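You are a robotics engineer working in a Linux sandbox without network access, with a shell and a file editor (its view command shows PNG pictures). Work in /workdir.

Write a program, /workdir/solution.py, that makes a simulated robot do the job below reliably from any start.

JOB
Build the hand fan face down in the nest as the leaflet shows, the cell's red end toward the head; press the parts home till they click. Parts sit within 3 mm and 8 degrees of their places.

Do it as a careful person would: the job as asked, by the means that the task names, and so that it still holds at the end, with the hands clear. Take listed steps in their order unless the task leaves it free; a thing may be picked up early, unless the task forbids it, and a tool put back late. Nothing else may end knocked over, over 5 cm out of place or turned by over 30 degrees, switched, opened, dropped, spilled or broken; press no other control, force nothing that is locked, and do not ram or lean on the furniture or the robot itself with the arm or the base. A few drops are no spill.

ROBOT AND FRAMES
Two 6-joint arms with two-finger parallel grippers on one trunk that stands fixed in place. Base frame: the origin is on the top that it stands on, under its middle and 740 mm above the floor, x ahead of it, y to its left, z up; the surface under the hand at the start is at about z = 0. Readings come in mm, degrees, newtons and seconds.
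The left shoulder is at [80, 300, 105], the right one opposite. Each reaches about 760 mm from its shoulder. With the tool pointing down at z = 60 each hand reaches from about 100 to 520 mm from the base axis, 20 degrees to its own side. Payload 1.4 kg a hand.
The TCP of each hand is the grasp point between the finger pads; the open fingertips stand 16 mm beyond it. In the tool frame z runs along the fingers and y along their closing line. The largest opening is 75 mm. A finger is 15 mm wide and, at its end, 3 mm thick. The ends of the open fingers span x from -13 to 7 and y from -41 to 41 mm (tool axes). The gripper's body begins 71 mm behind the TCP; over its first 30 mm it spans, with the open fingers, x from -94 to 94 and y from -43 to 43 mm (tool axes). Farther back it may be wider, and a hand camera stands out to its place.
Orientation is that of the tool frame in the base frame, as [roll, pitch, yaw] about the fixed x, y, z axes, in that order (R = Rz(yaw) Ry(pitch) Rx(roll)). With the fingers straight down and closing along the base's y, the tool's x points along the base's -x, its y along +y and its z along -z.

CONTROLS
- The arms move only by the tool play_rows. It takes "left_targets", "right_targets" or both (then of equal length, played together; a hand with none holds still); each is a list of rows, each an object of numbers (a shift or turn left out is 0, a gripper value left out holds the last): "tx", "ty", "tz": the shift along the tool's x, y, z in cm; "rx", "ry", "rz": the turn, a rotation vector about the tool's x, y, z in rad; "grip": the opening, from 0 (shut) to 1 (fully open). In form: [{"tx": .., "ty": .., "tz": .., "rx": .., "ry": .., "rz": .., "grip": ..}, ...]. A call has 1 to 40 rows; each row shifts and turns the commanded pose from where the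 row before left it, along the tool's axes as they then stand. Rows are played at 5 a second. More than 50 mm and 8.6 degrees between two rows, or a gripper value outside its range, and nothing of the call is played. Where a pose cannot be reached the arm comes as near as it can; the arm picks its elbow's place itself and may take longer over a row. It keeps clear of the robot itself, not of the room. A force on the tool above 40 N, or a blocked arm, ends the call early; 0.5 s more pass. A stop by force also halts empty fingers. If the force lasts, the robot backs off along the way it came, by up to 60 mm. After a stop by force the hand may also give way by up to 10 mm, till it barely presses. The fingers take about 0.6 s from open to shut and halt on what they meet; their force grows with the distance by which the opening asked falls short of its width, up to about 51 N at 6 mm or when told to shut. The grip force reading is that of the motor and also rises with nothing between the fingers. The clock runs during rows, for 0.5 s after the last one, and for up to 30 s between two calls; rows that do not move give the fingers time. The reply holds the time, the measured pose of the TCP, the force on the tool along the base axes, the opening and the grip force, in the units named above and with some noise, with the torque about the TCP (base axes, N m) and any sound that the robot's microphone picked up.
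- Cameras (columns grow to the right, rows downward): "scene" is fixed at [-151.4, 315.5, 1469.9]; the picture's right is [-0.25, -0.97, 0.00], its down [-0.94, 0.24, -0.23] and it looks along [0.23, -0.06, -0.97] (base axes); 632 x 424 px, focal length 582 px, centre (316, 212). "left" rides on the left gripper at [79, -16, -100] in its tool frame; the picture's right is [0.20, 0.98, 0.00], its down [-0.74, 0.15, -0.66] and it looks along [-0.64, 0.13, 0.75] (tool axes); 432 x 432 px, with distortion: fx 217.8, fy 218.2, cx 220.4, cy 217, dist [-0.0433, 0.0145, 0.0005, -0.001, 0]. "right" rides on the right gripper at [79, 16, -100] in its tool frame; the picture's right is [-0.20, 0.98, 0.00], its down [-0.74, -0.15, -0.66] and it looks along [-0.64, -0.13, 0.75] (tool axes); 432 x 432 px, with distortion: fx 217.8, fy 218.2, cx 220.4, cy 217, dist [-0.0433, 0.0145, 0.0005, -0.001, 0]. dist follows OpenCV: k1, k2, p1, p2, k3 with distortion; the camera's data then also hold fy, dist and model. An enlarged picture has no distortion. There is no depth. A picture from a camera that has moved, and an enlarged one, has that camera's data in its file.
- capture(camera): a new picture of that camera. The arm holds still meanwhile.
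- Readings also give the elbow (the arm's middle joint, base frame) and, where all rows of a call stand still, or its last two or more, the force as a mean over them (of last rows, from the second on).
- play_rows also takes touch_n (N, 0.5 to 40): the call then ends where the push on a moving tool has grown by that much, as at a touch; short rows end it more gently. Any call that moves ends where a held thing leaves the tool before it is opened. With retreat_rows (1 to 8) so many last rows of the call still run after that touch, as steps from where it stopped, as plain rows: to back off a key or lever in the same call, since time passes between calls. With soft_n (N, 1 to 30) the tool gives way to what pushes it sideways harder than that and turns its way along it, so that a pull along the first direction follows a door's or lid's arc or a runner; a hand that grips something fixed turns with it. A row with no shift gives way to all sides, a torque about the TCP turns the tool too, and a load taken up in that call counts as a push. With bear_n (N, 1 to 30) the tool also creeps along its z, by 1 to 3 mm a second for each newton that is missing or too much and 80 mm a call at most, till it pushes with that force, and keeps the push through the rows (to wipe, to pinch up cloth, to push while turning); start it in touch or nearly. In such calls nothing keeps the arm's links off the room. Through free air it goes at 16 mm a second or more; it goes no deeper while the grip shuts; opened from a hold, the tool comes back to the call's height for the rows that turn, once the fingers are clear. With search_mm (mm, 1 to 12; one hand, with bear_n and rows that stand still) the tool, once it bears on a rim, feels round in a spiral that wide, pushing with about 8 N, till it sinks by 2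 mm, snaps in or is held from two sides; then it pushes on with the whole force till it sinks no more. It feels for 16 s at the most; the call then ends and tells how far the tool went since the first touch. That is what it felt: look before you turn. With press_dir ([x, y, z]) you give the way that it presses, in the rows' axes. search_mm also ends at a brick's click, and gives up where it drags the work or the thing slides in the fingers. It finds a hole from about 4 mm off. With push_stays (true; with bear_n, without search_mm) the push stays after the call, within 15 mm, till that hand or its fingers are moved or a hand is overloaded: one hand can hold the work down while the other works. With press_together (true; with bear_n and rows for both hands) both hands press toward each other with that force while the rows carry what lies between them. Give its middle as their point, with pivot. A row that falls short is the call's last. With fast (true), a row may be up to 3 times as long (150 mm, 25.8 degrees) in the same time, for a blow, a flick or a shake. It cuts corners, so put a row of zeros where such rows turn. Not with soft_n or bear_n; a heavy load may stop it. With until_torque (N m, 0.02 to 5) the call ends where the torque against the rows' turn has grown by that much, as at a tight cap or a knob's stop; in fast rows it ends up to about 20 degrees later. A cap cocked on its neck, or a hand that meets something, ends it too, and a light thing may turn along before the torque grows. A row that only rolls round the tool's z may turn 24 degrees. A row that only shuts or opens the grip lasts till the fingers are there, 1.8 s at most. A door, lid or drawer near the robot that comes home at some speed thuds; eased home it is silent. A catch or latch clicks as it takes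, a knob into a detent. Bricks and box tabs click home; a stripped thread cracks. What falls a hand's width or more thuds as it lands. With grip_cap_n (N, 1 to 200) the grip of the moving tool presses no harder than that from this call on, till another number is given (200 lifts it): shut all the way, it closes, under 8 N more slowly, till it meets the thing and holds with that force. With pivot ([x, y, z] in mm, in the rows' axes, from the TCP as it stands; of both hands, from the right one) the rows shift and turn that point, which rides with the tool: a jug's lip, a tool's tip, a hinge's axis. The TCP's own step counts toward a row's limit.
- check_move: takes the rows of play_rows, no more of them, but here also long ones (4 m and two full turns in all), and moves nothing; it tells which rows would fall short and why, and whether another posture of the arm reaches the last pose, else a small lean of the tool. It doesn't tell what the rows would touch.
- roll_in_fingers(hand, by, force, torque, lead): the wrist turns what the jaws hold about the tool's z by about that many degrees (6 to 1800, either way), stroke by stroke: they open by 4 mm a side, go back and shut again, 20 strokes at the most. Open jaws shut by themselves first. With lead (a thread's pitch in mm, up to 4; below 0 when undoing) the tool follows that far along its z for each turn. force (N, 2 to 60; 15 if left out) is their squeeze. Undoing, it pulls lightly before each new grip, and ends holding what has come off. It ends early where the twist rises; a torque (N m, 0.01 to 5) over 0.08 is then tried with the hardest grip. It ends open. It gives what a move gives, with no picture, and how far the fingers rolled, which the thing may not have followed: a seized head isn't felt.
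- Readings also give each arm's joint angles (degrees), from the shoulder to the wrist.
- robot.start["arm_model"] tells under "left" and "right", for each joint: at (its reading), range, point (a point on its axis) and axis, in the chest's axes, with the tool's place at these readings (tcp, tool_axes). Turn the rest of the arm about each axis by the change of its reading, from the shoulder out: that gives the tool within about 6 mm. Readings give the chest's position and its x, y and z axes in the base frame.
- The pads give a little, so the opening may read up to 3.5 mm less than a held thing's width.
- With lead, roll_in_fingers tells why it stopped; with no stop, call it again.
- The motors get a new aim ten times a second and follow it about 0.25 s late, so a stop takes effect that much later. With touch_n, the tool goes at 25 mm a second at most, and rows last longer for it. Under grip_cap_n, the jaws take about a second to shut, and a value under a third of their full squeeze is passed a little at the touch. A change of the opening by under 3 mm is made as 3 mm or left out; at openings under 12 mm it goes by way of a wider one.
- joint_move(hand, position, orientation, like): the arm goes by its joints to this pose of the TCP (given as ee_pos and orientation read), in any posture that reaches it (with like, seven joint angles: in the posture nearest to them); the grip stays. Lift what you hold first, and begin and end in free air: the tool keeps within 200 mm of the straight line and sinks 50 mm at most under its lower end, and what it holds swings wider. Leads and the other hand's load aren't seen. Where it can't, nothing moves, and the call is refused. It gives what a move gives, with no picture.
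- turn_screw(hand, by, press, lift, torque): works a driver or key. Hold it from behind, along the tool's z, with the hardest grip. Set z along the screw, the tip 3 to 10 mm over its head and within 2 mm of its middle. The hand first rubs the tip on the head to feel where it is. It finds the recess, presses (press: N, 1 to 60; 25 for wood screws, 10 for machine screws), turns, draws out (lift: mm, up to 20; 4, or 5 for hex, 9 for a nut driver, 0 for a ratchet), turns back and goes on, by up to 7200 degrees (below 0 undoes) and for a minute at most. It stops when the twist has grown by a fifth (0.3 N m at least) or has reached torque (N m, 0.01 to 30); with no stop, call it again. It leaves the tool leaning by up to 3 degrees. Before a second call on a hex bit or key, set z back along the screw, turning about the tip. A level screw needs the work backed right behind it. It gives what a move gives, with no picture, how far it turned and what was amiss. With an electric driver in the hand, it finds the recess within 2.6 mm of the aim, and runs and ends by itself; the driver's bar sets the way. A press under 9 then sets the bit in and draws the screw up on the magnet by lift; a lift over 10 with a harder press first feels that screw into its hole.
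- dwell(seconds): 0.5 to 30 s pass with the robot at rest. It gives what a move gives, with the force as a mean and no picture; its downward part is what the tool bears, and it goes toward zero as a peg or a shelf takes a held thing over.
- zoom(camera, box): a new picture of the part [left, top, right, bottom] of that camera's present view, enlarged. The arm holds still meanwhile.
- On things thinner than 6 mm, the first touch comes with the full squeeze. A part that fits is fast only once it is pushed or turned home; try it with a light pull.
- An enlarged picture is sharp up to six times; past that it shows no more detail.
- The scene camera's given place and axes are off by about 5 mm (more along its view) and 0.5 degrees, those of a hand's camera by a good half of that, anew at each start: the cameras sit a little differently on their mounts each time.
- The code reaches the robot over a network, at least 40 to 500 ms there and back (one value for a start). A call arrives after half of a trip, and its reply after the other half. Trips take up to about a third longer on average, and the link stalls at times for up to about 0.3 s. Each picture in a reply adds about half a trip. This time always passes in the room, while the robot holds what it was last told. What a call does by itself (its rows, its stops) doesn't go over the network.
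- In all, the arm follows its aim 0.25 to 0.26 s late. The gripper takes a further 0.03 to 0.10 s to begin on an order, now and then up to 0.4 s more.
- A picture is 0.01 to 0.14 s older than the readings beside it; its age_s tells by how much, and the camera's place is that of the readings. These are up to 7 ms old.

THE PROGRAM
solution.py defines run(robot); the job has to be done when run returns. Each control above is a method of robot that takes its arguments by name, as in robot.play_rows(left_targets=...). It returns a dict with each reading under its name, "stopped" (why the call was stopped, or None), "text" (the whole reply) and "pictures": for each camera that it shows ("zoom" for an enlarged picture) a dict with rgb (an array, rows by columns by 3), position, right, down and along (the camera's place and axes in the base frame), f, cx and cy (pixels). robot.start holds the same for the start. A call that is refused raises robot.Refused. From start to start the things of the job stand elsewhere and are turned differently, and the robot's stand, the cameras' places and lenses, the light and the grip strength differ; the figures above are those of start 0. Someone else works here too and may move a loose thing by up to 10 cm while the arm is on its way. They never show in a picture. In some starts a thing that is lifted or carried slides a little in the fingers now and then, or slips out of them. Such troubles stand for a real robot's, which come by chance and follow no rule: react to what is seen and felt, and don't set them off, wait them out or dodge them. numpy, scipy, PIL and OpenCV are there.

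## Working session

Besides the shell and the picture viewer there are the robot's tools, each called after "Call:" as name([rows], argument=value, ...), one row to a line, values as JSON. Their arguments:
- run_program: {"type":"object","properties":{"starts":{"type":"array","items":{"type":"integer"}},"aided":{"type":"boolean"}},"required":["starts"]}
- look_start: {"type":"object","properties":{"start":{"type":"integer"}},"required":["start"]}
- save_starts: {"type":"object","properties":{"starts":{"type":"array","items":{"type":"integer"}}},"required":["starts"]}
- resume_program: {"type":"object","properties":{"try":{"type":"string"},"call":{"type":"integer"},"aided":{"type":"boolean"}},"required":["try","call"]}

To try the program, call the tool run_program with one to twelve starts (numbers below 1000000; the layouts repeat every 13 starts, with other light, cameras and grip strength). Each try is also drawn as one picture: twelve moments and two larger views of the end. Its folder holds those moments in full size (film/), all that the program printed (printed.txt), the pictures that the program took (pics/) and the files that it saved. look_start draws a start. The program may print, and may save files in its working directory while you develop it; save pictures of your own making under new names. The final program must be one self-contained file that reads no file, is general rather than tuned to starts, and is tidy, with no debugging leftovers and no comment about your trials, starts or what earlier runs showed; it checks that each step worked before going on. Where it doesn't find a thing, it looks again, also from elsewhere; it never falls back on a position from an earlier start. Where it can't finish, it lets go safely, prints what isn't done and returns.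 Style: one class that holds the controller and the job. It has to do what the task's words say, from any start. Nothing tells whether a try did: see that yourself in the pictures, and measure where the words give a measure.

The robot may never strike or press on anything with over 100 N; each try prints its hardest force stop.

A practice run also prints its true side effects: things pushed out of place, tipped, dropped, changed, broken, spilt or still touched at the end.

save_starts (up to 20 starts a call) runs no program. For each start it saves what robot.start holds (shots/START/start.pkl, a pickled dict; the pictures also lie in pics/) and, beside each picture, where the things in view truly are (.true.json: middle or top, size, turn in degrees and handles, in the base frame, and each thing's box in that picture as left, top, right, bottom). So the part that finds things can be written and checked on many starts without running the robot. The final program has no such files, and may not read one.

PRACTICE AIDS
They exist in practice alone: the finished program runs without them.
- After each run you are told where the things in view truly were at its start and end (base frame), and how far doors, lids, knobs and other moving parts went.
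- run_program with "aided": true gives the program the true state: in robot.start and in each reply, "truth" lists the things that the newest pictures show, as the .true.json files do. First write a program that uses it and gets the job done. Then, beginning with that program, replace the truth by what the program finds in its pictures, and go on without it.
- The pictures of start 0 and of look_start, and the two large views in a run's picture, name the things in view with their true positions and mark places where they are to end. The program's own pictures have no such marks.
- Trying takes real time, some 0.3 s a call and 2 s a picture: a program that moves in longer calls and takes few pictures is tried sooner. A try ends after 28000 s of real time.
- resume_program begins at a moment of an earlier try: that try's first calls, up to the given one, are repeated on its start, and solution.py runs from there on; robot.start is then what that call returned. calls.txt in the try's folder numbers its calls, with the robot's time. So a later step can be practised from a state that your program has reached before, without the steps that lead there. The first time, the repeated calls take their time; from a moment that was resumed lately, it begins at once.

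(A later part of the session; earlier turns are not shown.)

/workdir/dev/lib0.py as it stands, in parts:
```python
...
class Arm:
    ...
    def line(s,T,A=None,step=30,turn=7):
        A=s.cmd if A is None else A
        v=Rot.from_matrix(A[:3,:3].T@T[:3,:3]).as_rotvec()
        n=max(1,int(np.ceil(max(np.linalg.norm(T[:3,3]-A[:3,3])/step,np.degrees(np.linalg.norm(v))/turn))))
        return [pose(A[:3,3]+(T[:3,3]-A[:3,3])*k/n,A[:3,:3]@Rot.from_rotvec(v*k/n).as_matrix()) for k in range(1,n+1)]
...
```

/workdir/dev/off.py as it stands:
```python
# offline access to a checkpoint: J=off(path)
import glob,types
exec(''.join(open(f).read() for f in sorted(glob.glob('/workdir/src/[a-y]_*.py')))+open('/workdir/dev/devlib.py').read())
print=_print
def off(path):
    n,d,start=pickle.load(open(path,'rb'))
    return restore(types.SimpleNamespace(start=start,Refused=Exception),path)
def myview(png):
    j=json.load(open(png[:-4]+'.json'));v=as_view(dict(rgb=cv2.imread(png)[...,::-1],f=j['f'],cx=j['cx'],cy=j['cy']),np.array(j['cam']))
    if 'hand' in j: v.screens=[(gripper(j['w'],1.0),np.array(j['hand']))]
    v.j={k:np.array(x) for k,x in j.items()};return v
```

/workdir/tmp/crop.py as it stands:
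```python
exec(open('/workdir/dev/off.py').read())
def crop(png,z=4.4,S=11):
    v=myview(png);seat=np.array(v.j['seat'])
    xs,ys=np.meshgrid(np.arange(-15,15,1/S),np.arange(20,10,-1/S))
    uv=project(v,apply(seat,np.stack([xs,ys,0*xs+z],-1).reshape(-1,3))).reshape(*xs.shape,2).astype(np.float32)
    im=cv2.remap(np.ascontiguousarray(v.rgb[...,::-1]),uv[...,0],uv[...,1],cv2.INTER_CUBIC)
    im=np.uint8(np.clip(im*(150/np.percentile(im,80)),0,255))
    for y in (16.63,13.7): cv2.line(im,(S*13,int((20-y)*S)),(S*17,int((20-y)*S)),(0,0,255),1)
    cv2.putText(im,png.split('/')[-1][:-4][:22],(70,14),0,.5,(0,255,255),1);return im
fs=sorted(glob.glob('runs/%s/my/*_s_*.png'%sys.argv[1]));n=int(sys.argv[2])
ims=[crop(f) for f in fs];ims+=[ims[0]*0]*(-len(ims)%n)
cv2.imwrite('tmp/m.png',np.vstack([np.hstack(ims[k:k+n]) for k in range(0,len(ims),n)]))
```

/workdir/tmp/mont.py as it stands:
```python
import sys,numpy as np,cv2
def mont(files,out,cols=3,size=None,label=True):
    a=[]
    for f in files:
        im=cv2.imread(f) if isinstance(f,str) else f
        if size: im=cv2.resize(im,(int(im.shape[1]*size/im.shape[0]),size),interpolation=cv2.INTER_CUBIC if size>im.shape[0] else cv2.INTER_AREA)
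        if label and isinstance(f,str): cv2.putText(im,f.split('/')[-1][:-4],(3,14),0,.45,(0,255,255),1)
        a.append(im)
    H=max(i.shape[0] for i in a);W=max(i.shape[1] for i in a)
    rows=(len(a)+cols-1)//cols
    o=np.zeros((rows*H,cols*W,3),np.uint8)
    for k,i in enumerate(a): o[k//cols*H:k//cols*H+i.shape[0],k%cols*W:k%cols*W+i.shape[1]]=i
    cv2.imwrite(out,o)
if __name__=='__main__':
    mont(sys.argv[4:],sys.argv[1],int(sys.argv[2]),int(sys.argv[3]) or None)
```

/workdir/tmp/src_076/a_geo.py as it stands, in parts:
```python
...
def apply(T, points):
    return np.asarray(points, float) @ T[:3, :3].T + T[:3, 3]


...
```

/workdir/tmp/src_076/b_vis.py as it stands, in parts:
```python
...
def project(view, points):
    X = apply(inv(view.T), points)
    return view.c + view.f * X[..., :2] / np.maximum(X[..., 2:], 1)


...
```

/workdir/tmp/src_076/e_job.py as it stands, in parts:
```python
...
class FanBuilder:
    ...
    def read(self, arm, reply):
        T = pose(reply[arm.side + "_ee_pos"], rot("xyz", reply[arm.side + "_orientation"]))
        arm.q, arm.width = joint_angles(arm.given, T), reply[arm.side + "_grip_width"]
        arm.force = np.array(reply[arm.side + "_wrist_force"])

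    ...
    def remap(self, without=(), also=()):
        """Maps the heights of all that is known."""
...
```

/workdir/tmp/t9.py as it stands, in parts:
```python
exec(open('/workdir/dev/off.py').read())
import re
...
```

View /workdir/tmp/m2.png

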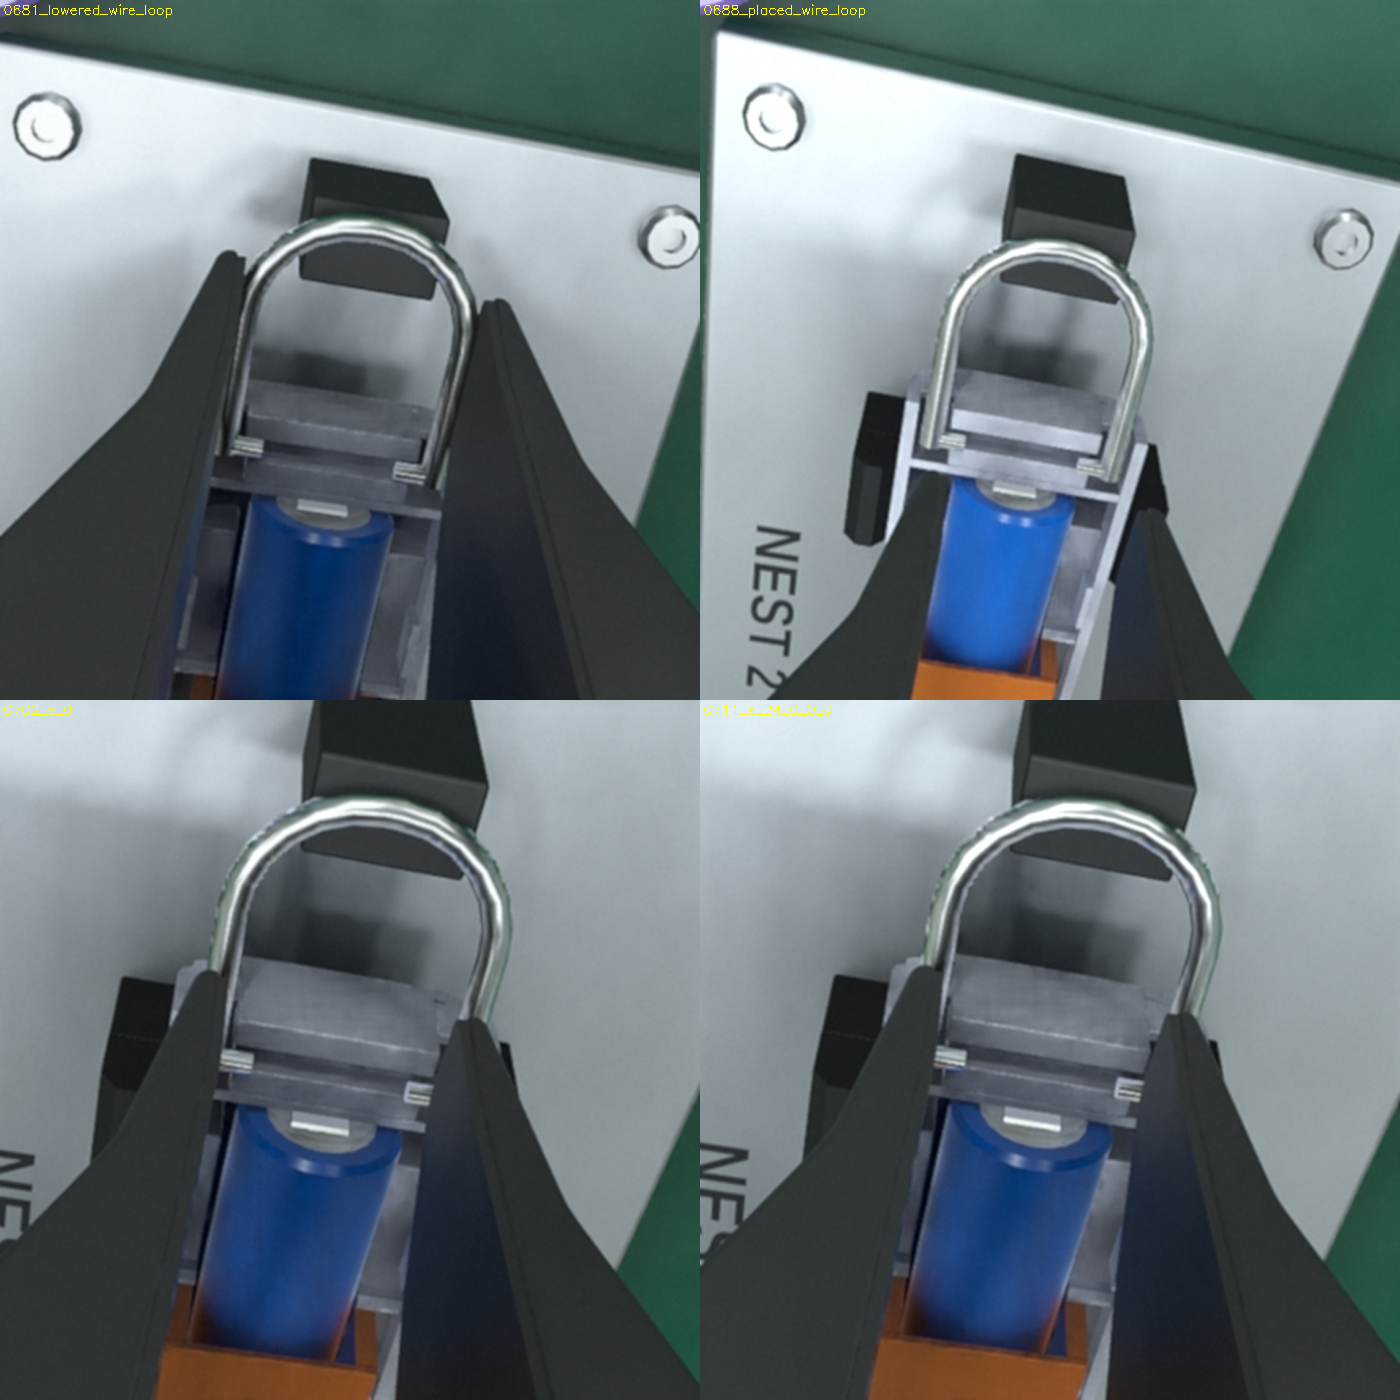

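```bash
cd /workdir; sed -i 's/^STEPS=.*/STEPS=[(f,(0,s),0) for f,s in [(9,0),(19,0),(24,0),(27,0),(30,0),(33,0),(9,0)]]/' tmp/exp1.py; ./mk tmp/exp1.py
```

```text
built
```

Call:
resume_program(try="076_start76", call=670)

```text
start 76: the program ran to its end; ended at 855 s after 59 calls; force stops 0; side effects: hf rotor is still touched; picture: runs/083_start76/film.png
truly, at the start (base frame, mm): front housing middle [439.0, 216.0, 13.0], turned -7.0 degrees; round grille middle [135.0, 9.0, 6.0], turned -172.0 degrees; copper heat sink middle [246.0, 263.0, 5.0], turned -56.0 degrees; small motor middle [120.0, 234.0, 8.0], turned -175.0 degrees; small rotor middle [280.0, 344.0, 8.0], turned 137.0 degrees; bare frame middle [382.0, 417.0, 9.0], turned 7.0 degrees; driver board middle [187.0, 377.0, 19.0], turned -88.0 degrees; banded cell middle [332.0, 264.0, 9.0], turned 24.0 degrees; cell clamp middle [211.0, -151.0, 6.0], turned -110.0 degrees; wire loop middle [188.0, 327.0, 16.0], turned -88.0 degrees; open back shell middle [389.0, 43.0, 17.0], turned -13.0 degrees; trim ring middle [139.0, 114.0, 5.0], turned -117.0 degrees; carton of trim rings middle [599.0, -345.0, 55.0], turned -88.0 degrees; hand fan leaflet middle [604.0, 189.0, 133.0], turned -87.0 degrees; carton of rotors middle [593.0, -155.0, 85.0], turned -89.0 degrees; parts pallet middle [187.0, 377.0, 8.0], turned -88.0 degrees
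truly, at the end (base frame, mm): front housing middle [332.0, 175.0, 23.0], turned -90.0 degrees; round grille middle [135.0, 9.0, 6.0], turned -172.0 degrees; copper heat sink middle [332.0, 175.0, 24.0], turned -1.0 degrees; small motor middle [332.0, 175.0, 33.0], turned -17.0 degrees; small rotor middle [332.0, 175.0, 46.0], turned 132.0 degrees; bare frame middle [281.0, 175.0, 31.0], turned -90.0 degrees; driver board middle [291.0, 175.0, 37.0], turned -91.0 degrees; banded cell middle [246.0, 175.0, 34.0], turned -91.0 degrees; cell clamp middle [247.0, 175.0, 39.0], turned -90.0 degrees; wire loop middle [193.0, 175.0, 35.0], turned -91.0 degrees; open back shell middle [389.0, 43.0, 17.0], turned -13.0 degrees; trim ring middle [139.0, 114.0, 5.0], turned -117.0 degrees; parts pallet middle [187.0, 377.0, 8.0], turned -88.0 degrees; hand fan leaflet middle [604.0, 189.0, 133.0], turned -87.0 degrees; carton of rotors middle [593.0, -155.0, 85.0], turned -89.0 degrees; carton of back shells middle [599.0, 505.0, 70.0], turned -91.0 degrees
0 [-0.34 -0.13 -0.13] rot [0.16 0.18 0.04] F [-0.5  0.9  3.3] 0
9_0_0_0 [-0.5   0.22 -1.41] rot [ 0.26  0.39 -0.07] F [ 0.  -0.8 10.8] 0
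19_0_0_0 [-1.16  0.93 -1.88] rot [0.26 0.58 0.03] F [ 1.1  0.3 20. ] 0
24_0_0_0 [-1.19  0.52 -2.69] rot [ 0.16  0.69 -0.07] F [-0.   0.1 25.1] 0
27_0_0_0 [-1.97 -1.16 -4.12] rot [-0.23  0.99 -0.08] F [-0.3  0.9 26.4] 0
30_0_0_0 [-2.43 -1.29 -5.31] rot [-0.43  1.19 -0.18] F [ 0.3  0.8 27.7] 0
33_0_0_0 [-2.74 -1.03 -5.5 ] rot [-0.23  1.19 -0.08] F [ 1.   1.2 30.3] 0
9_0_0_0 [-1.66  0.81 -1.27] rot [ 0.26  0.59 -0.17] F [ 0.1 -0.4 11.1] 0
```

```bash
cd /workdir; d=runs/083_start76/my; ls $d | grep png; python3 tmp/mont.py tmp/m2.png 2 600 $d/*_s_24_*.png $d/*_s_27_*.png $d/*_s_33_*.png $(ls $d/*_s_9_*.png | tail -1)
```

```text
0673_hover_wire_loop.png
0676_hover_wire_loop.png
0686_lowered_wire_loop.png
0693_placed_wire_loop.png
0706_s_0.png
0709_s_9_0_0_0.png
0712_s_19_0_0_0.png
0715_s_24_0_0_0.png
0718_s_27_0_0_0.png
0721_s_30_0_0_0.png
0724_s_33_0_0_0.png
0727_s_9_0_0_0.png
```

View /workdir/tmp/m2.png

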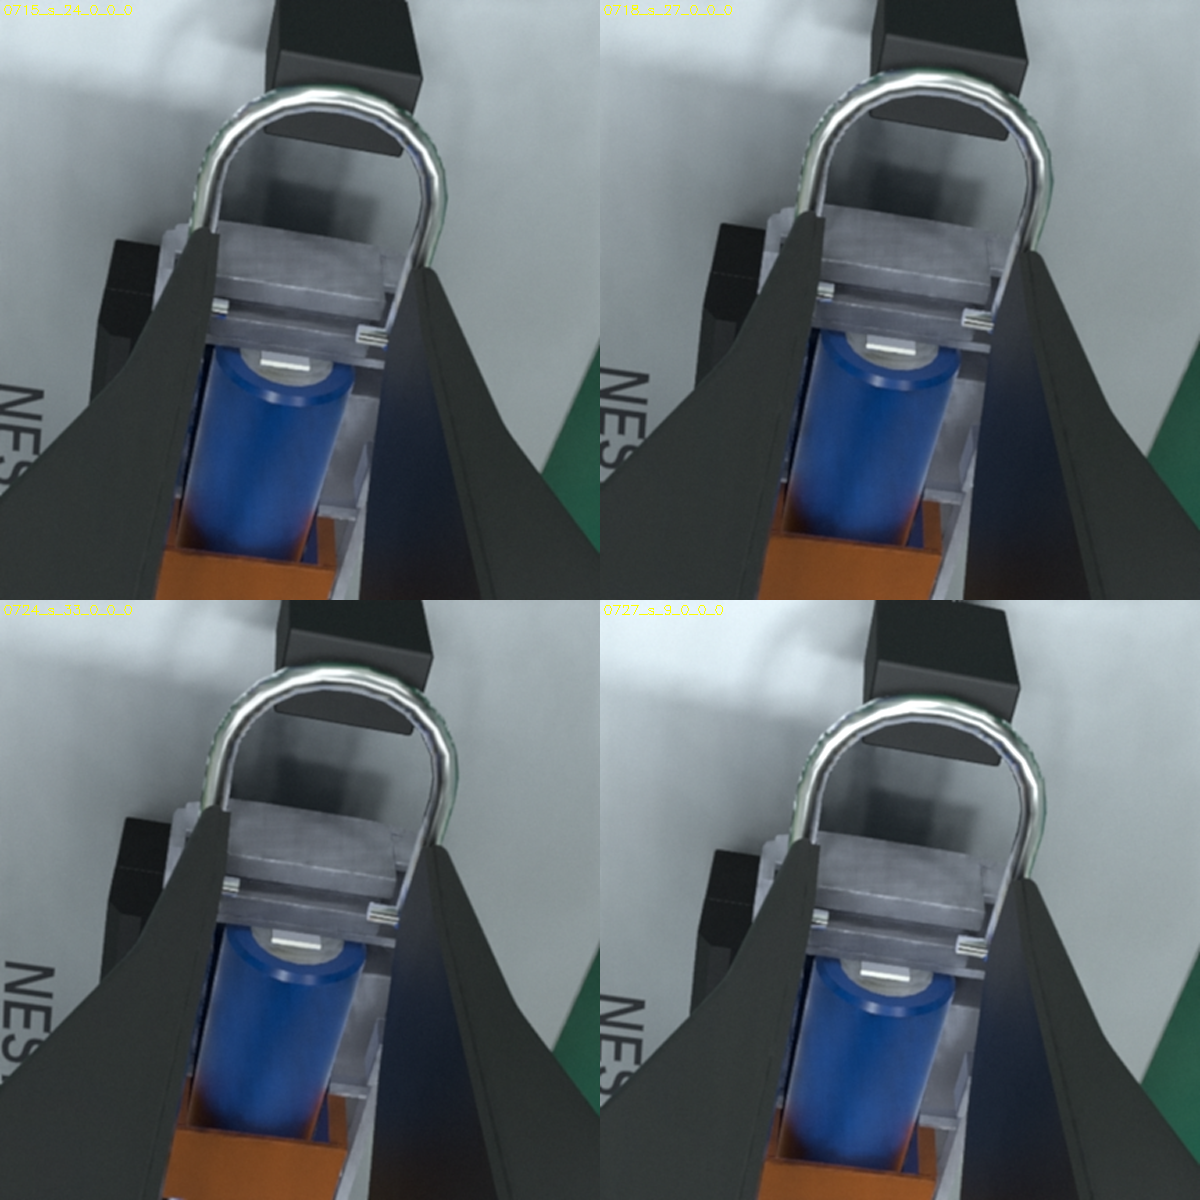

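```bash
cd /workdir; cat tmp/exp2.py; for r in 078 079 080 081; do echo $r; ls runs/${r}_start76/my | grep png | tr '\n' ' '; echo; cut -c1-160 runs/${r}_start76/printed.txt | head -24; done; grep -n -A14 "def second_opinion" dev/devlib.py
```

```text
Counted.most=500
def snap(J,arm,way,tag):
    S=J.nest@way.seat;v=J.look(arm,apply(S,way.part.middle),way.part.radius+20)
    nest,seat=J.seat_in(v,way.part,way.seat,[(way.part.shape,S)]);J.keep(v,'s '+tag,seat=seat)
    return seat
def lower(self,load,seat,tilt,shift,end,drag=0):
    arm,part=load.arm,load.part
    P=pose([0,15.1,2])@spin('x',tilt)@pose([0,-15.1,-2]);pin=np.array([0,15.1,2.])
    above=lambda h,s=shift: pose(self.nest[:3,:3]@[0,s,h])@seat@P@inv(load.pose)
    before=lambda e: tool_pose(arm.build,self.dipped(arm,joint_angles(arm.build,above(e-.5)),-2.5))
    where=lambda: apply(inv(seat)@self.hand(arm)@load.pose,pin)-pin
    self.slide(arm,before(3.3),5);seat=self.aim(load,(0,0))
    self.settle(arm,before(3.3),apply(load.pose,pin),tries=8);sag=arm.sag;w0=where()
    self.follow(arm,[self.dipped(arm,self.joints(arm),where()[2]-end)]);w1=where();f=self.nest[:3,:3].T@arm.force
    _print('tilt',tilt,'shift',shift,'end',end,w0,w1,f,'rot',np.degrees(rotvec(inv(seat)@self.hand(arm)@load.pose)))
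    return sag
def run(robot):
    J=restore(robot,'/workdir/runs/076_start76/cp_0670_over_wire_loop.pk')
    arm=[a for a in J.arms if a.load][0];way=arm.load;part=way.part
    for k,(tilt,shift,end) in enumerate([(0,-1.3,1.7),(0,-1.3,1.7),(0,-.6,2.2),(0,-.6,2.2),(4.5,-1.3,1.7),(4.5,-1.3,1.7),(4.5,-.6,2.2),(4.5,-.6,2.2)]):
        J.travel(arm, raised(J.nest @ way.seat, 12.3) @ inv(way.pose))
        sag=lower(J,way,J.aim(way,(0,0)),tilt,shift,end);snap(J,arm,way,'%d low'%k)
        J.relax(arm,arm.sag-sag);snap(J,arm,way,'%d relax'%k)
        arm.load=None;J.grip(arm,way.grasp.width+6);snap(J,arm,way,'%d open'%k)
        J.slide(arm,raised(J.hand(arm),20),8);snap(J,arm,way,'%d up'%k)
        seat,T=J.inspect(arm,part,way.seat)
        J.take(way,T,13.3)
078
0673_hover_wire_loop.png 0676_hover_wire_loop.png 0682_s_0_low.png 0685_s_0_relax.png 0688_s_0_open.png 0691_s_0_up.png 0693_placed_wire_loop.png 0702_held_wire_loop.png 0705_hover_wire_loop.png 0708_hover_wire_loop.png 0713_s_1_low.png 0716_s_1_relax.png 0719_s_1_open.png 0722_s_1_up.png 0724_placed_wire_loop.png 0732_held_wire_loop.png 0735_hover_wire_loop.png 0738_hover_wire_loop.png 0749_s_2_low.png 0752_s_2_relax.png 0755_s_2_open.png 0758_s_2_up.png 0760_placed_wire_loop.png 0772_held_wire_loop.png 0775_hover_wire_loop.png 0778_hover_wire_loop.png 0789_s_3_low.png 0792_s_3_relax.png 0795_s_3_open.png 0798_s_3_up.png 0800_placed_wire_loop.png 0811_held_wire_loop.png 0814_hover_wire_loop.png 0817_hover_wire_loop.png 0828_s_4_low.png 0831_s_4_relax.png 0834_s_4_open.png 0837_s_4_up.png 0839_placed_wire_loop.png 0847_held_wire_loop.png 0850_hover_wire_loop.png 0853_hover_wire_loop.png 0864_s_5_low.png 0867_s_5_relax.png 0870_s_5_open.png 0873_s_5_up.png 0875_placed_wire_loop.png 
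tilt 0 shift -1.3 end 1.7 [ 0.66 -0.61  5.56] [ 0.67 -1.11  3.61] [-1.2 -0.   3.1] rot [-0.24  0.18 -0.32]
tilt 0 shift -1.3 end 1.7 [ 0.6  -0.47  5.9 ] [ 0.38 -0.88  2.49] [ 0.2 -0.5  1.9] rot [ 0.14  0.16 -0.11]
tilt 0 shift -0.6 end 2.2 [0.82 0.95 5.29] [-0.15 -0.06  3.21] [ 0.2 -1.1  3.6] rot [ 0.44 -0.4   0.15]
tilt 0 shift -0.6 end 2.2 [0.74 0.36 5.97] [ 0.52 -0.12  2.18] [-0.4 -0.2  0.6] rot [-0.18 -0.6   0.37]
tilt 4.5 shift -1.3 end 1.7 [ 0.47 -0.41  5.18] [ 0.65 -1.5   3.5 ] [-1.4 -1.3  4.3] rot [ 4.32 -0.08  0.06]
tilt 4.5 shift -1.3 end 1.7 [ 0.35 -0.49  5.39] [ 0.11 -1.25  4.37] [-0.5 -0.9  4.3] rot [ 4.11 -0.57  0.23]
Traceback (most recent call last):
  File "solution.py", line 2237, in run
    J.take(way,T,13.3)
    ~~~~~~^^^^^^^^^^^^
  File "solution.py", line 1787, in take
    goal = T @ grasp.pose
           ~~^~~~~~~~~~~~
ValueError: matmul: Input operand 0 does not have enough dimensions (has 0, gufunc core with signature (n?,k),(k,m?)->(n?,m?) requires 1)
079
0673_hover_wire_loop.png 0676_hover_wire_loop.png 0686_s_0_over.png 0689_s_0_low.png 0693_s_0_9N.png 0697_s_0_end.png 0702_s_0_up.png 
held False
tilt 0 shift 1.2 end 2.6 [0.34 1.   5.68] [0.45 0.22 3.12] [-0.8  0.1  2.3] rot [ 0.01  0.2  -0.37]
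    4 [0.25 1.7  1.52] [0.2 0.6 4.9] 0 27.3
    9 [0.44 2.34 0.56] [ 0.2 -0.3  9.8] 0 27.3
    14 [ 0.09  2.57 -0.21] [-0.6  0.3 14. ] 0 27.3
    19 [ 0.31  2.76 -0.64] [-0.   0.6 18.3] 1 27.3
   relaxed [0.23 0.13 1.1 ] [-0.6  1.3  1.8] 1
let go 1
080
0672_hover_wire_loop.png 0675_hover_wire_loop.png 0686_s_0_low.png 0692_s_0_9N.png 0700_s_0_end.png 0704_s_0_relaxed.png 0707_hover_wire_loop.png 0710_hover_wire_loop.png 0718_s_1_low.png 0724_s_1_9N.png 0732_s_1_end.png 0736_s_1_relaxed.png 0739_hover_wire_loop.png 0742_hover_wire_loop.png 0749_s_2_low.png 0755_s_2_9N.png 0763_s_2_end.png 0767_s_2_relaxed.png 0770_hover_wire_loop.png 0773_hover_wire_loop.png 0776_s_3_low.png 0782_s_3_9N.png 0790_s_3_end.png 0794_s_3_relaxed.png 0797_hover_wire_loop.png 0800_hover_wire_loop.png 0804_s_4_low.png 0810_s_4_9N.png 0818_s_4_end.png 0822_s_4_relaxed.png 0825_hover_wire_loop.png 0828_hover_wire_loop.png 0833_s_5_low.png 0839_s_5_9N.png 0847_s_5_end.png 0851_s_5_relaxed.png 0854_hover_wire_loop.png 0857_hover_wire_loop.png 0868_s_6_low.png 0874_s_6_9N.png 0882_s_6_end.png 0886_s_6_relaxed.png 
slant 0.15 shift 2.2 [-0.24  4.02  5.43] [0.02 3.32 4.49] [-0.2 -1.   4.2]
    4 [0.34 4.31 3.48] [-0.8 -0.3  7.6] 0 using [332, 175, 24] t1  loop [196, 175, 37] t1
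    9 [0.   5.31 2.9 ] [-0.6 -1.7 11.7] 0 using [332, 175, 24] t1  loop [196, 175, 37] t1
    14 [-0.03  5.82  2.41] [ 0.7 -1.2 15.6] 0 using [332, 175, 25] t1  loop [196, 175, 37] t1
    19 [0.06 5.4  0.85] [ 0.3 -2.1 17.5] 0 using [332, 175, 35] t6  loop [195, 175, 36] t4
    24 [ 0.06  5.1  -0.38] [ 0.1 -2.3 23.9] 0 using [331, 175, 41] t9  loop [194, 175, 35] t5
   relaxed [-0.43  1.78  2.26] [0.9 0.9 4.6] 0 using [331, 175, 38] t8  loop [194, 175, 35] t5
slant 0 shift 2.2 [0.38 3.35 5.91] [0.06 1.45 3.2 ] [-1.5 -1.4  2.8]
    4 [-0.49  2.18  2.55] [-0.2 -0.6  5.3] 0 using [332, 175, 24] t1  loop [194, 176, 36] t5
    9 [-0.63  3.32  0.99] [ 1.2  2.  10.9] 0 using [333, 175, 23] t0  loop [194, 176, 35] t5
    14 [-0.44  3.46  0.62] [ 0.5  0.7 15.9] 0 using [333, 175, 24] t0  loop [194, 176, 35] t5
    19 [-0.65  3.86  0.23] [ 0.4  1.9 19.7] 0 using [333, 175, 24] t1  loop [194, 176, 35] t5
    24 [-0.55  4.07 -0.27] [ 1.3  2.5 23.8] 0 using [333, 175, 25] t1  loop [194, 176, 35] t4
   relaxed [-1.27  1.78  1.94] [-0.2 -0.6  2.3] 0 using [333, 175, 23] t0  loop [194, 176, 35] t4
slant 0.15 shift -3 [ 0.69 -2.35  5.86] [ 0.06 -3.58  2.54] [ 0.1 -0.5  0.2]
    4 [ 0.1  -2.75  1.16] [-1.2 -0.6  5.1] 0 using [333, 175, 24] t1  loop [189, 175, 36] t4
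    9 [ 0.38 -1.91 -0.  ] [-0.6 -1.2 10.4] 0 using [333, 175, 27] t2  loop [189, 175, 35] t4
    14 [ 0.04 -1.5  -0.9 ] [ 0.5 -0.3 14.5] 0 using [333, 175, 34] t5  loop [188, 175, 35] t4
    19 [ 0.43 -1.29 -1.3 ] [-0.1 -0.4 18.6] 0 using [333, 175, 35] t6  loop [188, 175, 34] t4
    24 [ 0.32 -0.76 -1.66] [ 0.7 -2.3 22.8] 0 using [333, 175, 36] t6  loop [188, 175, 34] t4
   relaxed [ 0.53 -3.95  2.13] [-0.   0.4  3. ] 0 using [333, 175, 23] t0  loop [189, 175, 36] t4
slant 0 shift -3 [ 0.82 -2.05  6.06] [ 0.23 -3.22  2.18] [-0.4 -0.2  1. ]
    4 [-0.69 -2.09  1.44] [-0.2 -0.1  5. ] 0 using [333, 175, 24] t1  loop [189, 175, 36] t4
    9 [-0.18 -2.13 -0.24] [ 1.8 -0.4  9.5] 0 using [332, 175, 35] t6  loop [188, 175, 35] t4
081
0673_hover_wire_loop.png 0676_hover_wire_loop.png 0681_lowered_wire_loop.png 0685_hover_wire_loop.png 0688_hover_wire_loop.png 0695_lowered_wire_loop.png 0702_placed_wire_loop.png 0714_s_0.png 0717_s_4_0_0_0.png 0720_s_9_0_0_0.png 0723_s_9_0_-3_0.png 0726_s_9_0_-4_0.png 0729_s_9_0_-5_0.png 0732_s_9_0_-6_0.png 0735_s_9_0_0_0.png 0738_s_14_0_0_0.png 0741_s_19_0_0_0.png 
0 [-1.08  0.07  0.81] rot [ 0.16  0.16 -0.11] F [0.8 1.6 0.3] 0
4_0_0_0 [-1.    0.75 -0.57] rot [0.36 0.15 0.08] F [ 0.1 -0.7  6.9] 0
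9_0_0_0 [-1.2   0.95 -1.07] rot [0.36 0.15 0.08] F [1.8 0.4 9.5] 0
9_0_-3_0 [-0.85 -1.89 -0.77] rot [-0.55 -0.04 -0.01] F [-0.4  2.2  9.6] 0
9_0_-4_0 [-0.87 -2.41 -0.78] rot [-0.64  0.06 -0.01] F [ 0.4  3.7 11.4] 0
9_0_-5_0 [-1.18 -2.74 -0.98] rot [-0.74  0.05  0.09] F [-0.5  3.9 11.9] 0
9_0_-6_0 [-1.28 -3.07 -0.99] rot [-0.84  0.05  0.09] F [-0.41  5.5  11.5 ] 0
9_0_0_0 [-0.28  0.35 -1.21] rot [-0.04  0.04  0.39] F [-0.8  0.5 10.6] 0
14_0_0_0 [-0.28  0.46 -1.51] rot [-0.04  0.04  0.39] F [-0.2  0.4 14.1] 0
19_0_0_0 [-0.55  0.37 -3.71] rot [-0.14  0.25  0.29] F [-0.1  0.7 16.8] 1
56:def second_opinion(self,load,seat,nest):
57-    arm,part=load.arm,load.part
58-    view=self.look_at_load(load,20);P=self.hand(arm)@load.pose
59-    self.keep(view,'lowered '+part.name,seat=seat,nest=nest,part=P)
60-    nest2,seat2=self.seat_in(view,part,load.seat,[(part.shape,P)])
61-    f=fit([(view,part.shape)],P,spread_of((.3,.2,.5,.5,1,1),self.hand(arm)),.6,[(self.assembly,nest2)],bloom=.1)
62-    self.drawn(view,[(self.assembly,nest2),(part.shape,f.T)],'lowered '+part.name)
63-    H=inv(pose(R=self.hand(arm)[:3,:3]@DOWN[:3,:3]))[:3,:3]
64-    print('  visual gap',H@(f.T[:3,3]-seat2[:3,3]),'encoder',H@(P[:3,3]-seat[:3,3]),'yaw %.1f'%heading(inv(seat2)@f.T),f.met)
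65-FanBuilder.second_opinion=second_opinion
```

```bash
cd /workdir; python3 tmp/crop.py 078_start76 4; cp tmp/m.png tmp/m3.png; python3 tmp/crop.py 081_start76 4; cp tmp/m.png tmp/m4.png;  python3 tmp/crop.py 083_start76 4; python3 - <<'E'
import cv2,numpy as np
cv2.imwrite('tmp/m2.png',np.vstack([cv2.imread('tmp/%s.png'%n) for n in ('m3','m4','m')]))
E
tail -3 runs/081_start76/printed.txt | cut -c1-150
```

```text
9_0_0_0 [-0.28  0.35 -1.21] rot [-0.04  0.04  0.39] F [-0.8  0.5 10.6] 0
14_0_0_0 [-0.28  0.46 -1.51] rot [-0.04  0.04  0.39] F [-0.2  0.4 14.1] 0
19_0_0_0 [-0.55  0.37 -3.71] rot [-0.14  0.25  0.29] F [-0.1  0.7 16.8] 1
```

View /workdir/tmp/m2.png

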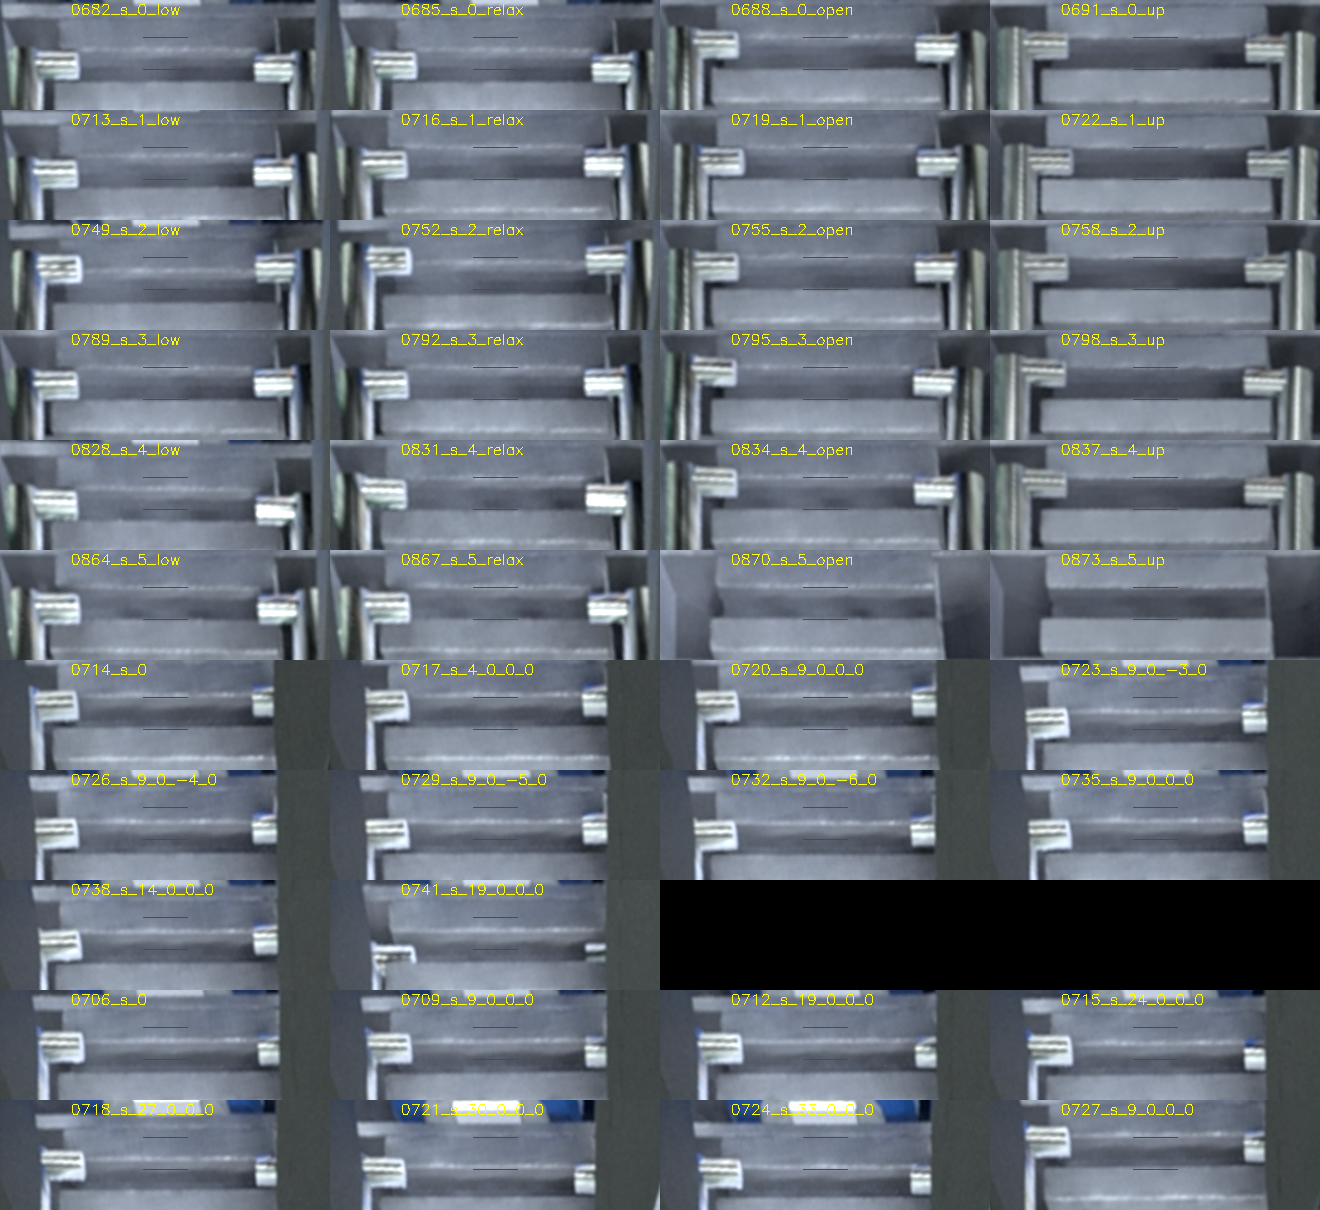

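```bash
cd /workdir; cat > tmp/t10.py <<'E'
exec(open('/workdir/dev/off.py').read())
def rect(v,seat,z,S=9):
    xs,ys=np.meshgrid(np.arange(-26,26,1/S),np.arange(42,-24,-1/S))
    uv=project(v,apply(seat,np.stack([xs,ys,0*xs+z],-1).reshape(-1,3))).reshape(*xs.shape,2).astype(np.float32)
    im=cv2.remap(np.ascontiguousarray(v.rgb[...,::-1]),uv[...,0],uv[...,1],cv2.INTER_CUBIC)
    im=np.uint8(np.clip(im*(200/np.percentile(im,90)),0,255))
    for y in (16.63,13.7,10.75): cv2.line(im,(S*22,int((42-y)*S)),(S*30,int((42-y)*S)),(0,0,255),1)
    return im
ims=[]
for f in sys.argv[1:]:
    v=myview(f);seat=np.array(v.j['seat']);im=rect(v,seat,4.3)
    cv2.putText(im,f.split('/')[-1][:-4][:22],(70,14),0,.5,(0,255,255),1);ims.append(im)
    print(f,seat[:3,3].round(2),v.T[:3,3].round(2))
cv2.imwrite('tmp/m2.png',np.hstack(ims))
E
python3 tmp/t10.py runs/078_start76/my/0685*.png runs/078_start76/my/0688*.png runs/083_start76/my/0712*.png runs/083_start76/my/0727*.png
```

```text
runs/078_start76/my/0685_s_0_relax.png [190.88 176.87  31.93] [147.11 160.61 166.83]
runs/078_start76/my/0688_s_0_open.png [190.77 176.34  30.69] [147.11 160.61 166.83]
runs/083_start76/my/0712_s_19_0_0_0.png [192.26 176.48  31.48] [126.56 159.81 151.18]
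runs/083_start76/my/0727_s_9_0_0_0.png [191.14 176.85  31.33] [126.4  160.56 151.79]
```

View /workdir/tmp/m2.png

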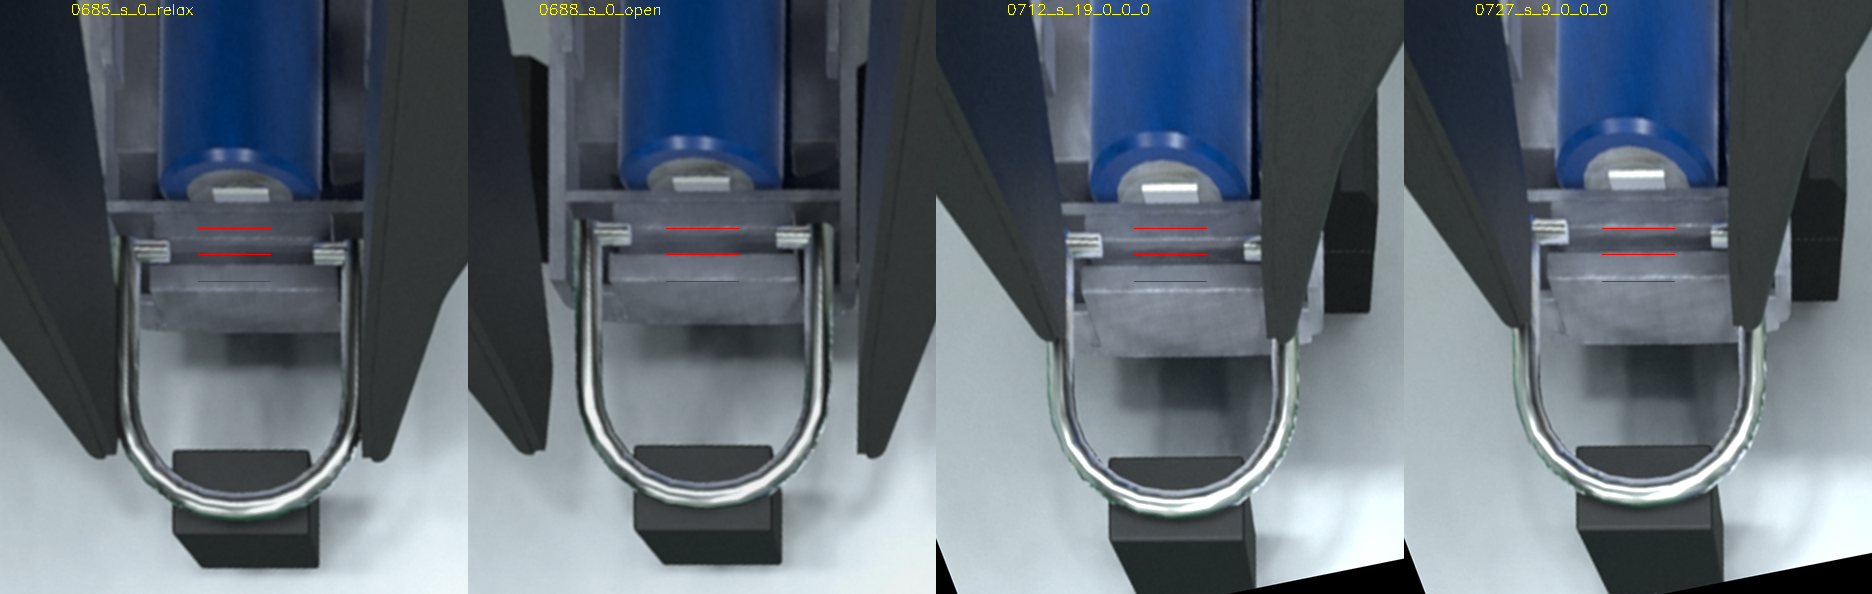

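```bash
cd /workdir; cat dev/off.py; cat tmp/t6.py | head -30; sed -n 1,56p dev/devlib.py; sed -n '/^def fit/,/^def likelier/p' src/b_vis.py
```

```text
# offline access to a checkpoint: J=off(path)
import glob,types
exec(''.join(open(f).read() for f in sorted(glob.glob('/workdir/src/[a-y]_*.py')))+open('/workdir/dev/devlib.py').read())
print=_print
def off(path):
    n,d,start=pickle.load(open(path,'rb'))
    return restore(types.SimpleNamespace(start=start,Refused=Exception),path)
def myview(png):
    j=json.load(open(png[:-4]+'.json'));v=as_view(dict(rgb=cv2.imread(png)[...,::-1],f=j['f'],cx=j['cx'],cy=j['cy']),np.array(j['cam']))
    if 'hand' in j: v.screens=[(gripper(j['w'],1.0),np.array(j['hand']))]
    v.j={k:np.array(x) for k,x in j.items()};return v
exec(open('/workdir/dev/off.py').read())
def crop(png,z=4.4,S=14):
    v=myview(png);seat=v.j['seat']
    xs,ys=np.meshgrid(np.arange(-17,17,1/S),np.arange(21,8,-1/S))
    uv=project(v,apply(seat,np.stack([xs,ys,0*xs+z],-1).reshape(-1,3))).reshape(*xs.shape,2).astype(np.float32)
    im=cv2.remap(np.ascontiguousarray(v.rgb[...,::-1]),uv[...,0],uv[...,1],cv2.INTER_CUBIC)
    for y in (16.63,13.7): cv2.line(im,(200,int((21-y)*S)),(276,int((21-y)*S)),(0,0,255),1)
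    cv2.putText(im,png.split('start')[1].replace('/my/',' ')[:14],(150,16),0,.55,(0,255,255),2);return im
rows=[]
for a in sys.argv[1:]:
    fs=sorted(glob.glob('runs/%s/my/*wire_loop.png'%a));low=[f for f in fs if 'lowered' in f]
    for l in low:
        pl=[f for f in fs if 'placed' in f and f>l][:2]
        nxt=[f for f in low if f>l]
        ims=[crop(l)]+[crop(p) for p in pl if not nxt or p<nxt[0]]
        rows.append(np.hstack(ims+[ims[0]*0]*(3-len(ims))))
cv2.imwrite('tmp/m.png',np.vstack(rows))


import json, os, pickle, time, re, sys
np.set_printoptions(precision=2,suppress=True,linewidth=170)
NAMES={'front housing':'front housing','ceramic cooler tile':'cooler tile','round grille':'grille','copper heat sink':'heat sink','small motor':'motor','small rotor':'rotor','bare frame':'frame','driver board':'driver board','banded cell':'cell','cell clamp':'cell clamp','wire loop':'wire loop','open back shell':'back shell','trim ring':'trim ring','parts pallet':'pallet'}
def save(name,view,**extra):
    os.makedirs('my',exist_ok=True)
    cv2.imwrite(f'my/{name}.png',view.rgb[...,::-1])
    json.dump(dict(f=view.f,cx=view.c[0]+.5,cy=view.c[1]+.5,cam=view.T)|extra,open(f'my/{name}.json','w'),default=lambda x:x.tolist())
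def start_no(): return int(re.search(r'start(\d+)',os.getcwd()).group(1))
def truth():
    j=json.load(open(f'/workdir/shots/{start_no()%13}/pics/000_scene.true.json'));return {NAMES.get(t['name'],t['name']):t for t in j['things']}
_print=print
def print(*a,show=False):
    with open('log.txt','a') as f: _print(*[round(x,2) if isinstance(x,float) else x for x in a],file=f)
    if show: _print(*a)
class Counted:
    pics,most=0,90
    def __init__(s,r,n=0): s.r,s.n,s.start,s.Refused=r,n,r.start,r.Refused
    def __getattr__(s,k):
        f=getattr(s.r,k)
        def g(**kw):
            s.n+=1;s.pics+=k=='zoom'
            if s.pics>s.most: print('Stopped: DEV LIMIT');raise SystemExit
            return f(**kw)
        return g
def keep(self,view,name,**extra):
    if view.screens: extra|=dict(hand=view.screens[0][1],w=min(self.arms,key=lambda a:np.linalg.norm(self.hand(a)[:3,3]-view.T[:3,3])).width)
    save('%04d_%s'%(self.robot.n,name.replace(' ','_')),view,**extra)
def heard(self,reply,only=False):
    if only and 'heard' not in reply['text']: return
    odd=[l for l in reply['text'].split('\n') if l and not re.match(r'(time|left_|right_|chest|stops so far|\w+ joints allow)',l)]
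    if odd or reply['stopped']: print('  #%d'%self.robot.n,reply['stopped'] or '',' | '.join(odd)[:260])
def checkpoint(self,name,way=None):
    if name.startswith(('built','surveyed','ready')): self.robot.pics=0
    d={k:v for k,v in self.__dict__.items() if k not in('robot','maps','no_mat','mast','parts','things','assembly')}
    d['way']=way;d['notes']={n:{k:v for k,v in vars(p).items() if k in('score','near','fell')} for n,p in self.things.items()}
    d['arms']=[SimpleNamespace(**vars(A)|dict(load=A.load and SimpleNamespace(**vars(A.load)|dict(part=SimpleNamespace(name=A.load.part.name),arm=None)))) for A in self.arms];d['nest_sights']=[]
    pickle.dump((self.robot.n,d,self.robot.start),open('cp_%04d_%s.pk'%(self.robot.n,name.replace(' ','_')),'wb'));print('== checkpoint',self.robot.n,name,'t %.0f cpu %.0f'%(time.time()-T0,time.process_time()))
def drawn(self,view,items,name):
    im=cv2.resize(view.rgb[...,::-1],None,fx=1.5,fy=1.5,interpolation=cv2.INTER_CUBIC)
    for k,(sh,T) in enumerate(items):
        e,s=visible(view,sh,T,[i for i in items if i[0] is not sh],[1500,400][k>0])
        for p in (project(view,apply(T,on_edges(sh,e,s)[0]))+.5)*1.5-.5: cv2.circle(im,tuple(np.int32(p*16)),12,[(0,255,255),(0,0,255)][k>0],-1,cv2.LINE_AA,4)
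    os.makedirs('ov',exist_ok=True);cv2.imwrite('ov/%04d_%s.jpg'%(self.robot.n,name.replace(' ','_')),im)
FanBuilder.drawn=drawn
T0=time.time()
FanBuilder.keep,FanBuilder.heard,FanBuilder.checkpoint=keep,heard,checkpoint
def restore(robot,path):
    n,d,start=pickle.load(open(path,'rb'));R=Counted(robot,n);R.start=start;J=FanBuilder(R);J.__dict__.update(d)
    for n,p in J.things.items(): vars(p).update(J.notes[n])
    for A in J.arms:
        A.rest=joint_angles(A.given,J.post(A,75*A.outward,200,130));A.bulk=None;A.sag=getattr(A,'sag',np.zeros(6))
        if A.load: A.load.part=J.things[A.load.part.name];A.load.arm=A;A.load.unseen=0
    J.assembly=joined([(nest() if k=='nest' else J.things[k].shape,T) for k,T in J.built.items()]);J.remap();return J
def second_opinion(self,load,seat,nest):
def fit(sights, T, sigma, reach, screens=(), expected=None, count=700, bloom=0.05):
    """Pose that lays each (view, shape) pair's edges on its picture, from up to reach (mm) off.

    It is held to the expected pose by sigma. Edges may all lie wide or narrow by the bloom (mm), so size alone
    does not settle the distance. Gives the pose T, its covariance (spread), the share of the edges that were met,
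    and as gain the length of edge that was met beyond chance."""
    expected = T if expected is None else expected
    firm = np.linalg.inv(spread_of(sigma) if np.ndim(sigma) == 1 else sigma)
    view, shape = sights[0]
    scale = pixels_per_mm(view, apply(T, shape.V.mean(0)))
    finest = max(1.2, 0.45 * shape.gleam * scale)
    widest = max(reach * scale, finest + 0.8)
    for spread in np.geomspace(widest, finest, 2 + int(np.log(widest / finest) / 0.5)):
        marks = [(view, shape, *on_edges(shape, *visible(view, shape, T, screens, count))) for view, shape in sights]
        marks = [m for m in marks if len(m[2]) > 5]
        if not marks:
            return SimpleNamespace(T=T, met=0.0, gain=0.0, spread=np.linalg.inv(firm))
        for _ in range(3):
            H, b, met, gain = np.pad(firm, (0, 1)), np.append(firm @ offset(T, expected), 0), [], 0
            H[6, 6] = (bloom + 0.2 * sights[0][1].gleam) ** -2
            for view, shape, X, along in marks:
                X, scale = apply(T, X), pixels_per_mm(view, T[:3, 3])
                uv, normal = lines(view, X, along @ T[:3, :3].T)
                away, weight = match(view, uv, normal, spread, shape.gleam * scale)
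                J, arms = slopes(view, X, normal, T[:3, 3]), X - X.mean(0)
                J = np.c_[J, (J[:, :3] * arms).sum(1) / np.linalg.norm(arms, axis=1).mean()]
                met.append(weight)
                gain += (weight - 0.25).sum() * np.median(np.linalg.norm(np.diff(uv, axis=0), axis=1)) / scale
                weight = weight / (spread ** 2 + 2 * away ** 2) * 250 / count
                H += J.T @ (J * weight[:, None])
                b += J.T @ (away * weight)
            T = nudged(T, np.linalg.solve(H, b)[:6])
    met = np.concatenate(met)
    return SimpleNamespace(T=T, met=met.sum() / (len(met) + 10), gain=gain, spread=np.linalg.inv(H)[:6, :6])


def best_fit(view, shape, guesses, *args, **more):
    """The best of the fits that begin at the guesses."""
    fits = [fit([(view, shape)], T, *args, **more) for T in guesses]
    return max(fits, key=lambda f: f.gain, default=SimpleNamespace(T=None, met=0.0, gain=-np.inf))


def likelier(usual, unusual, margin):
```

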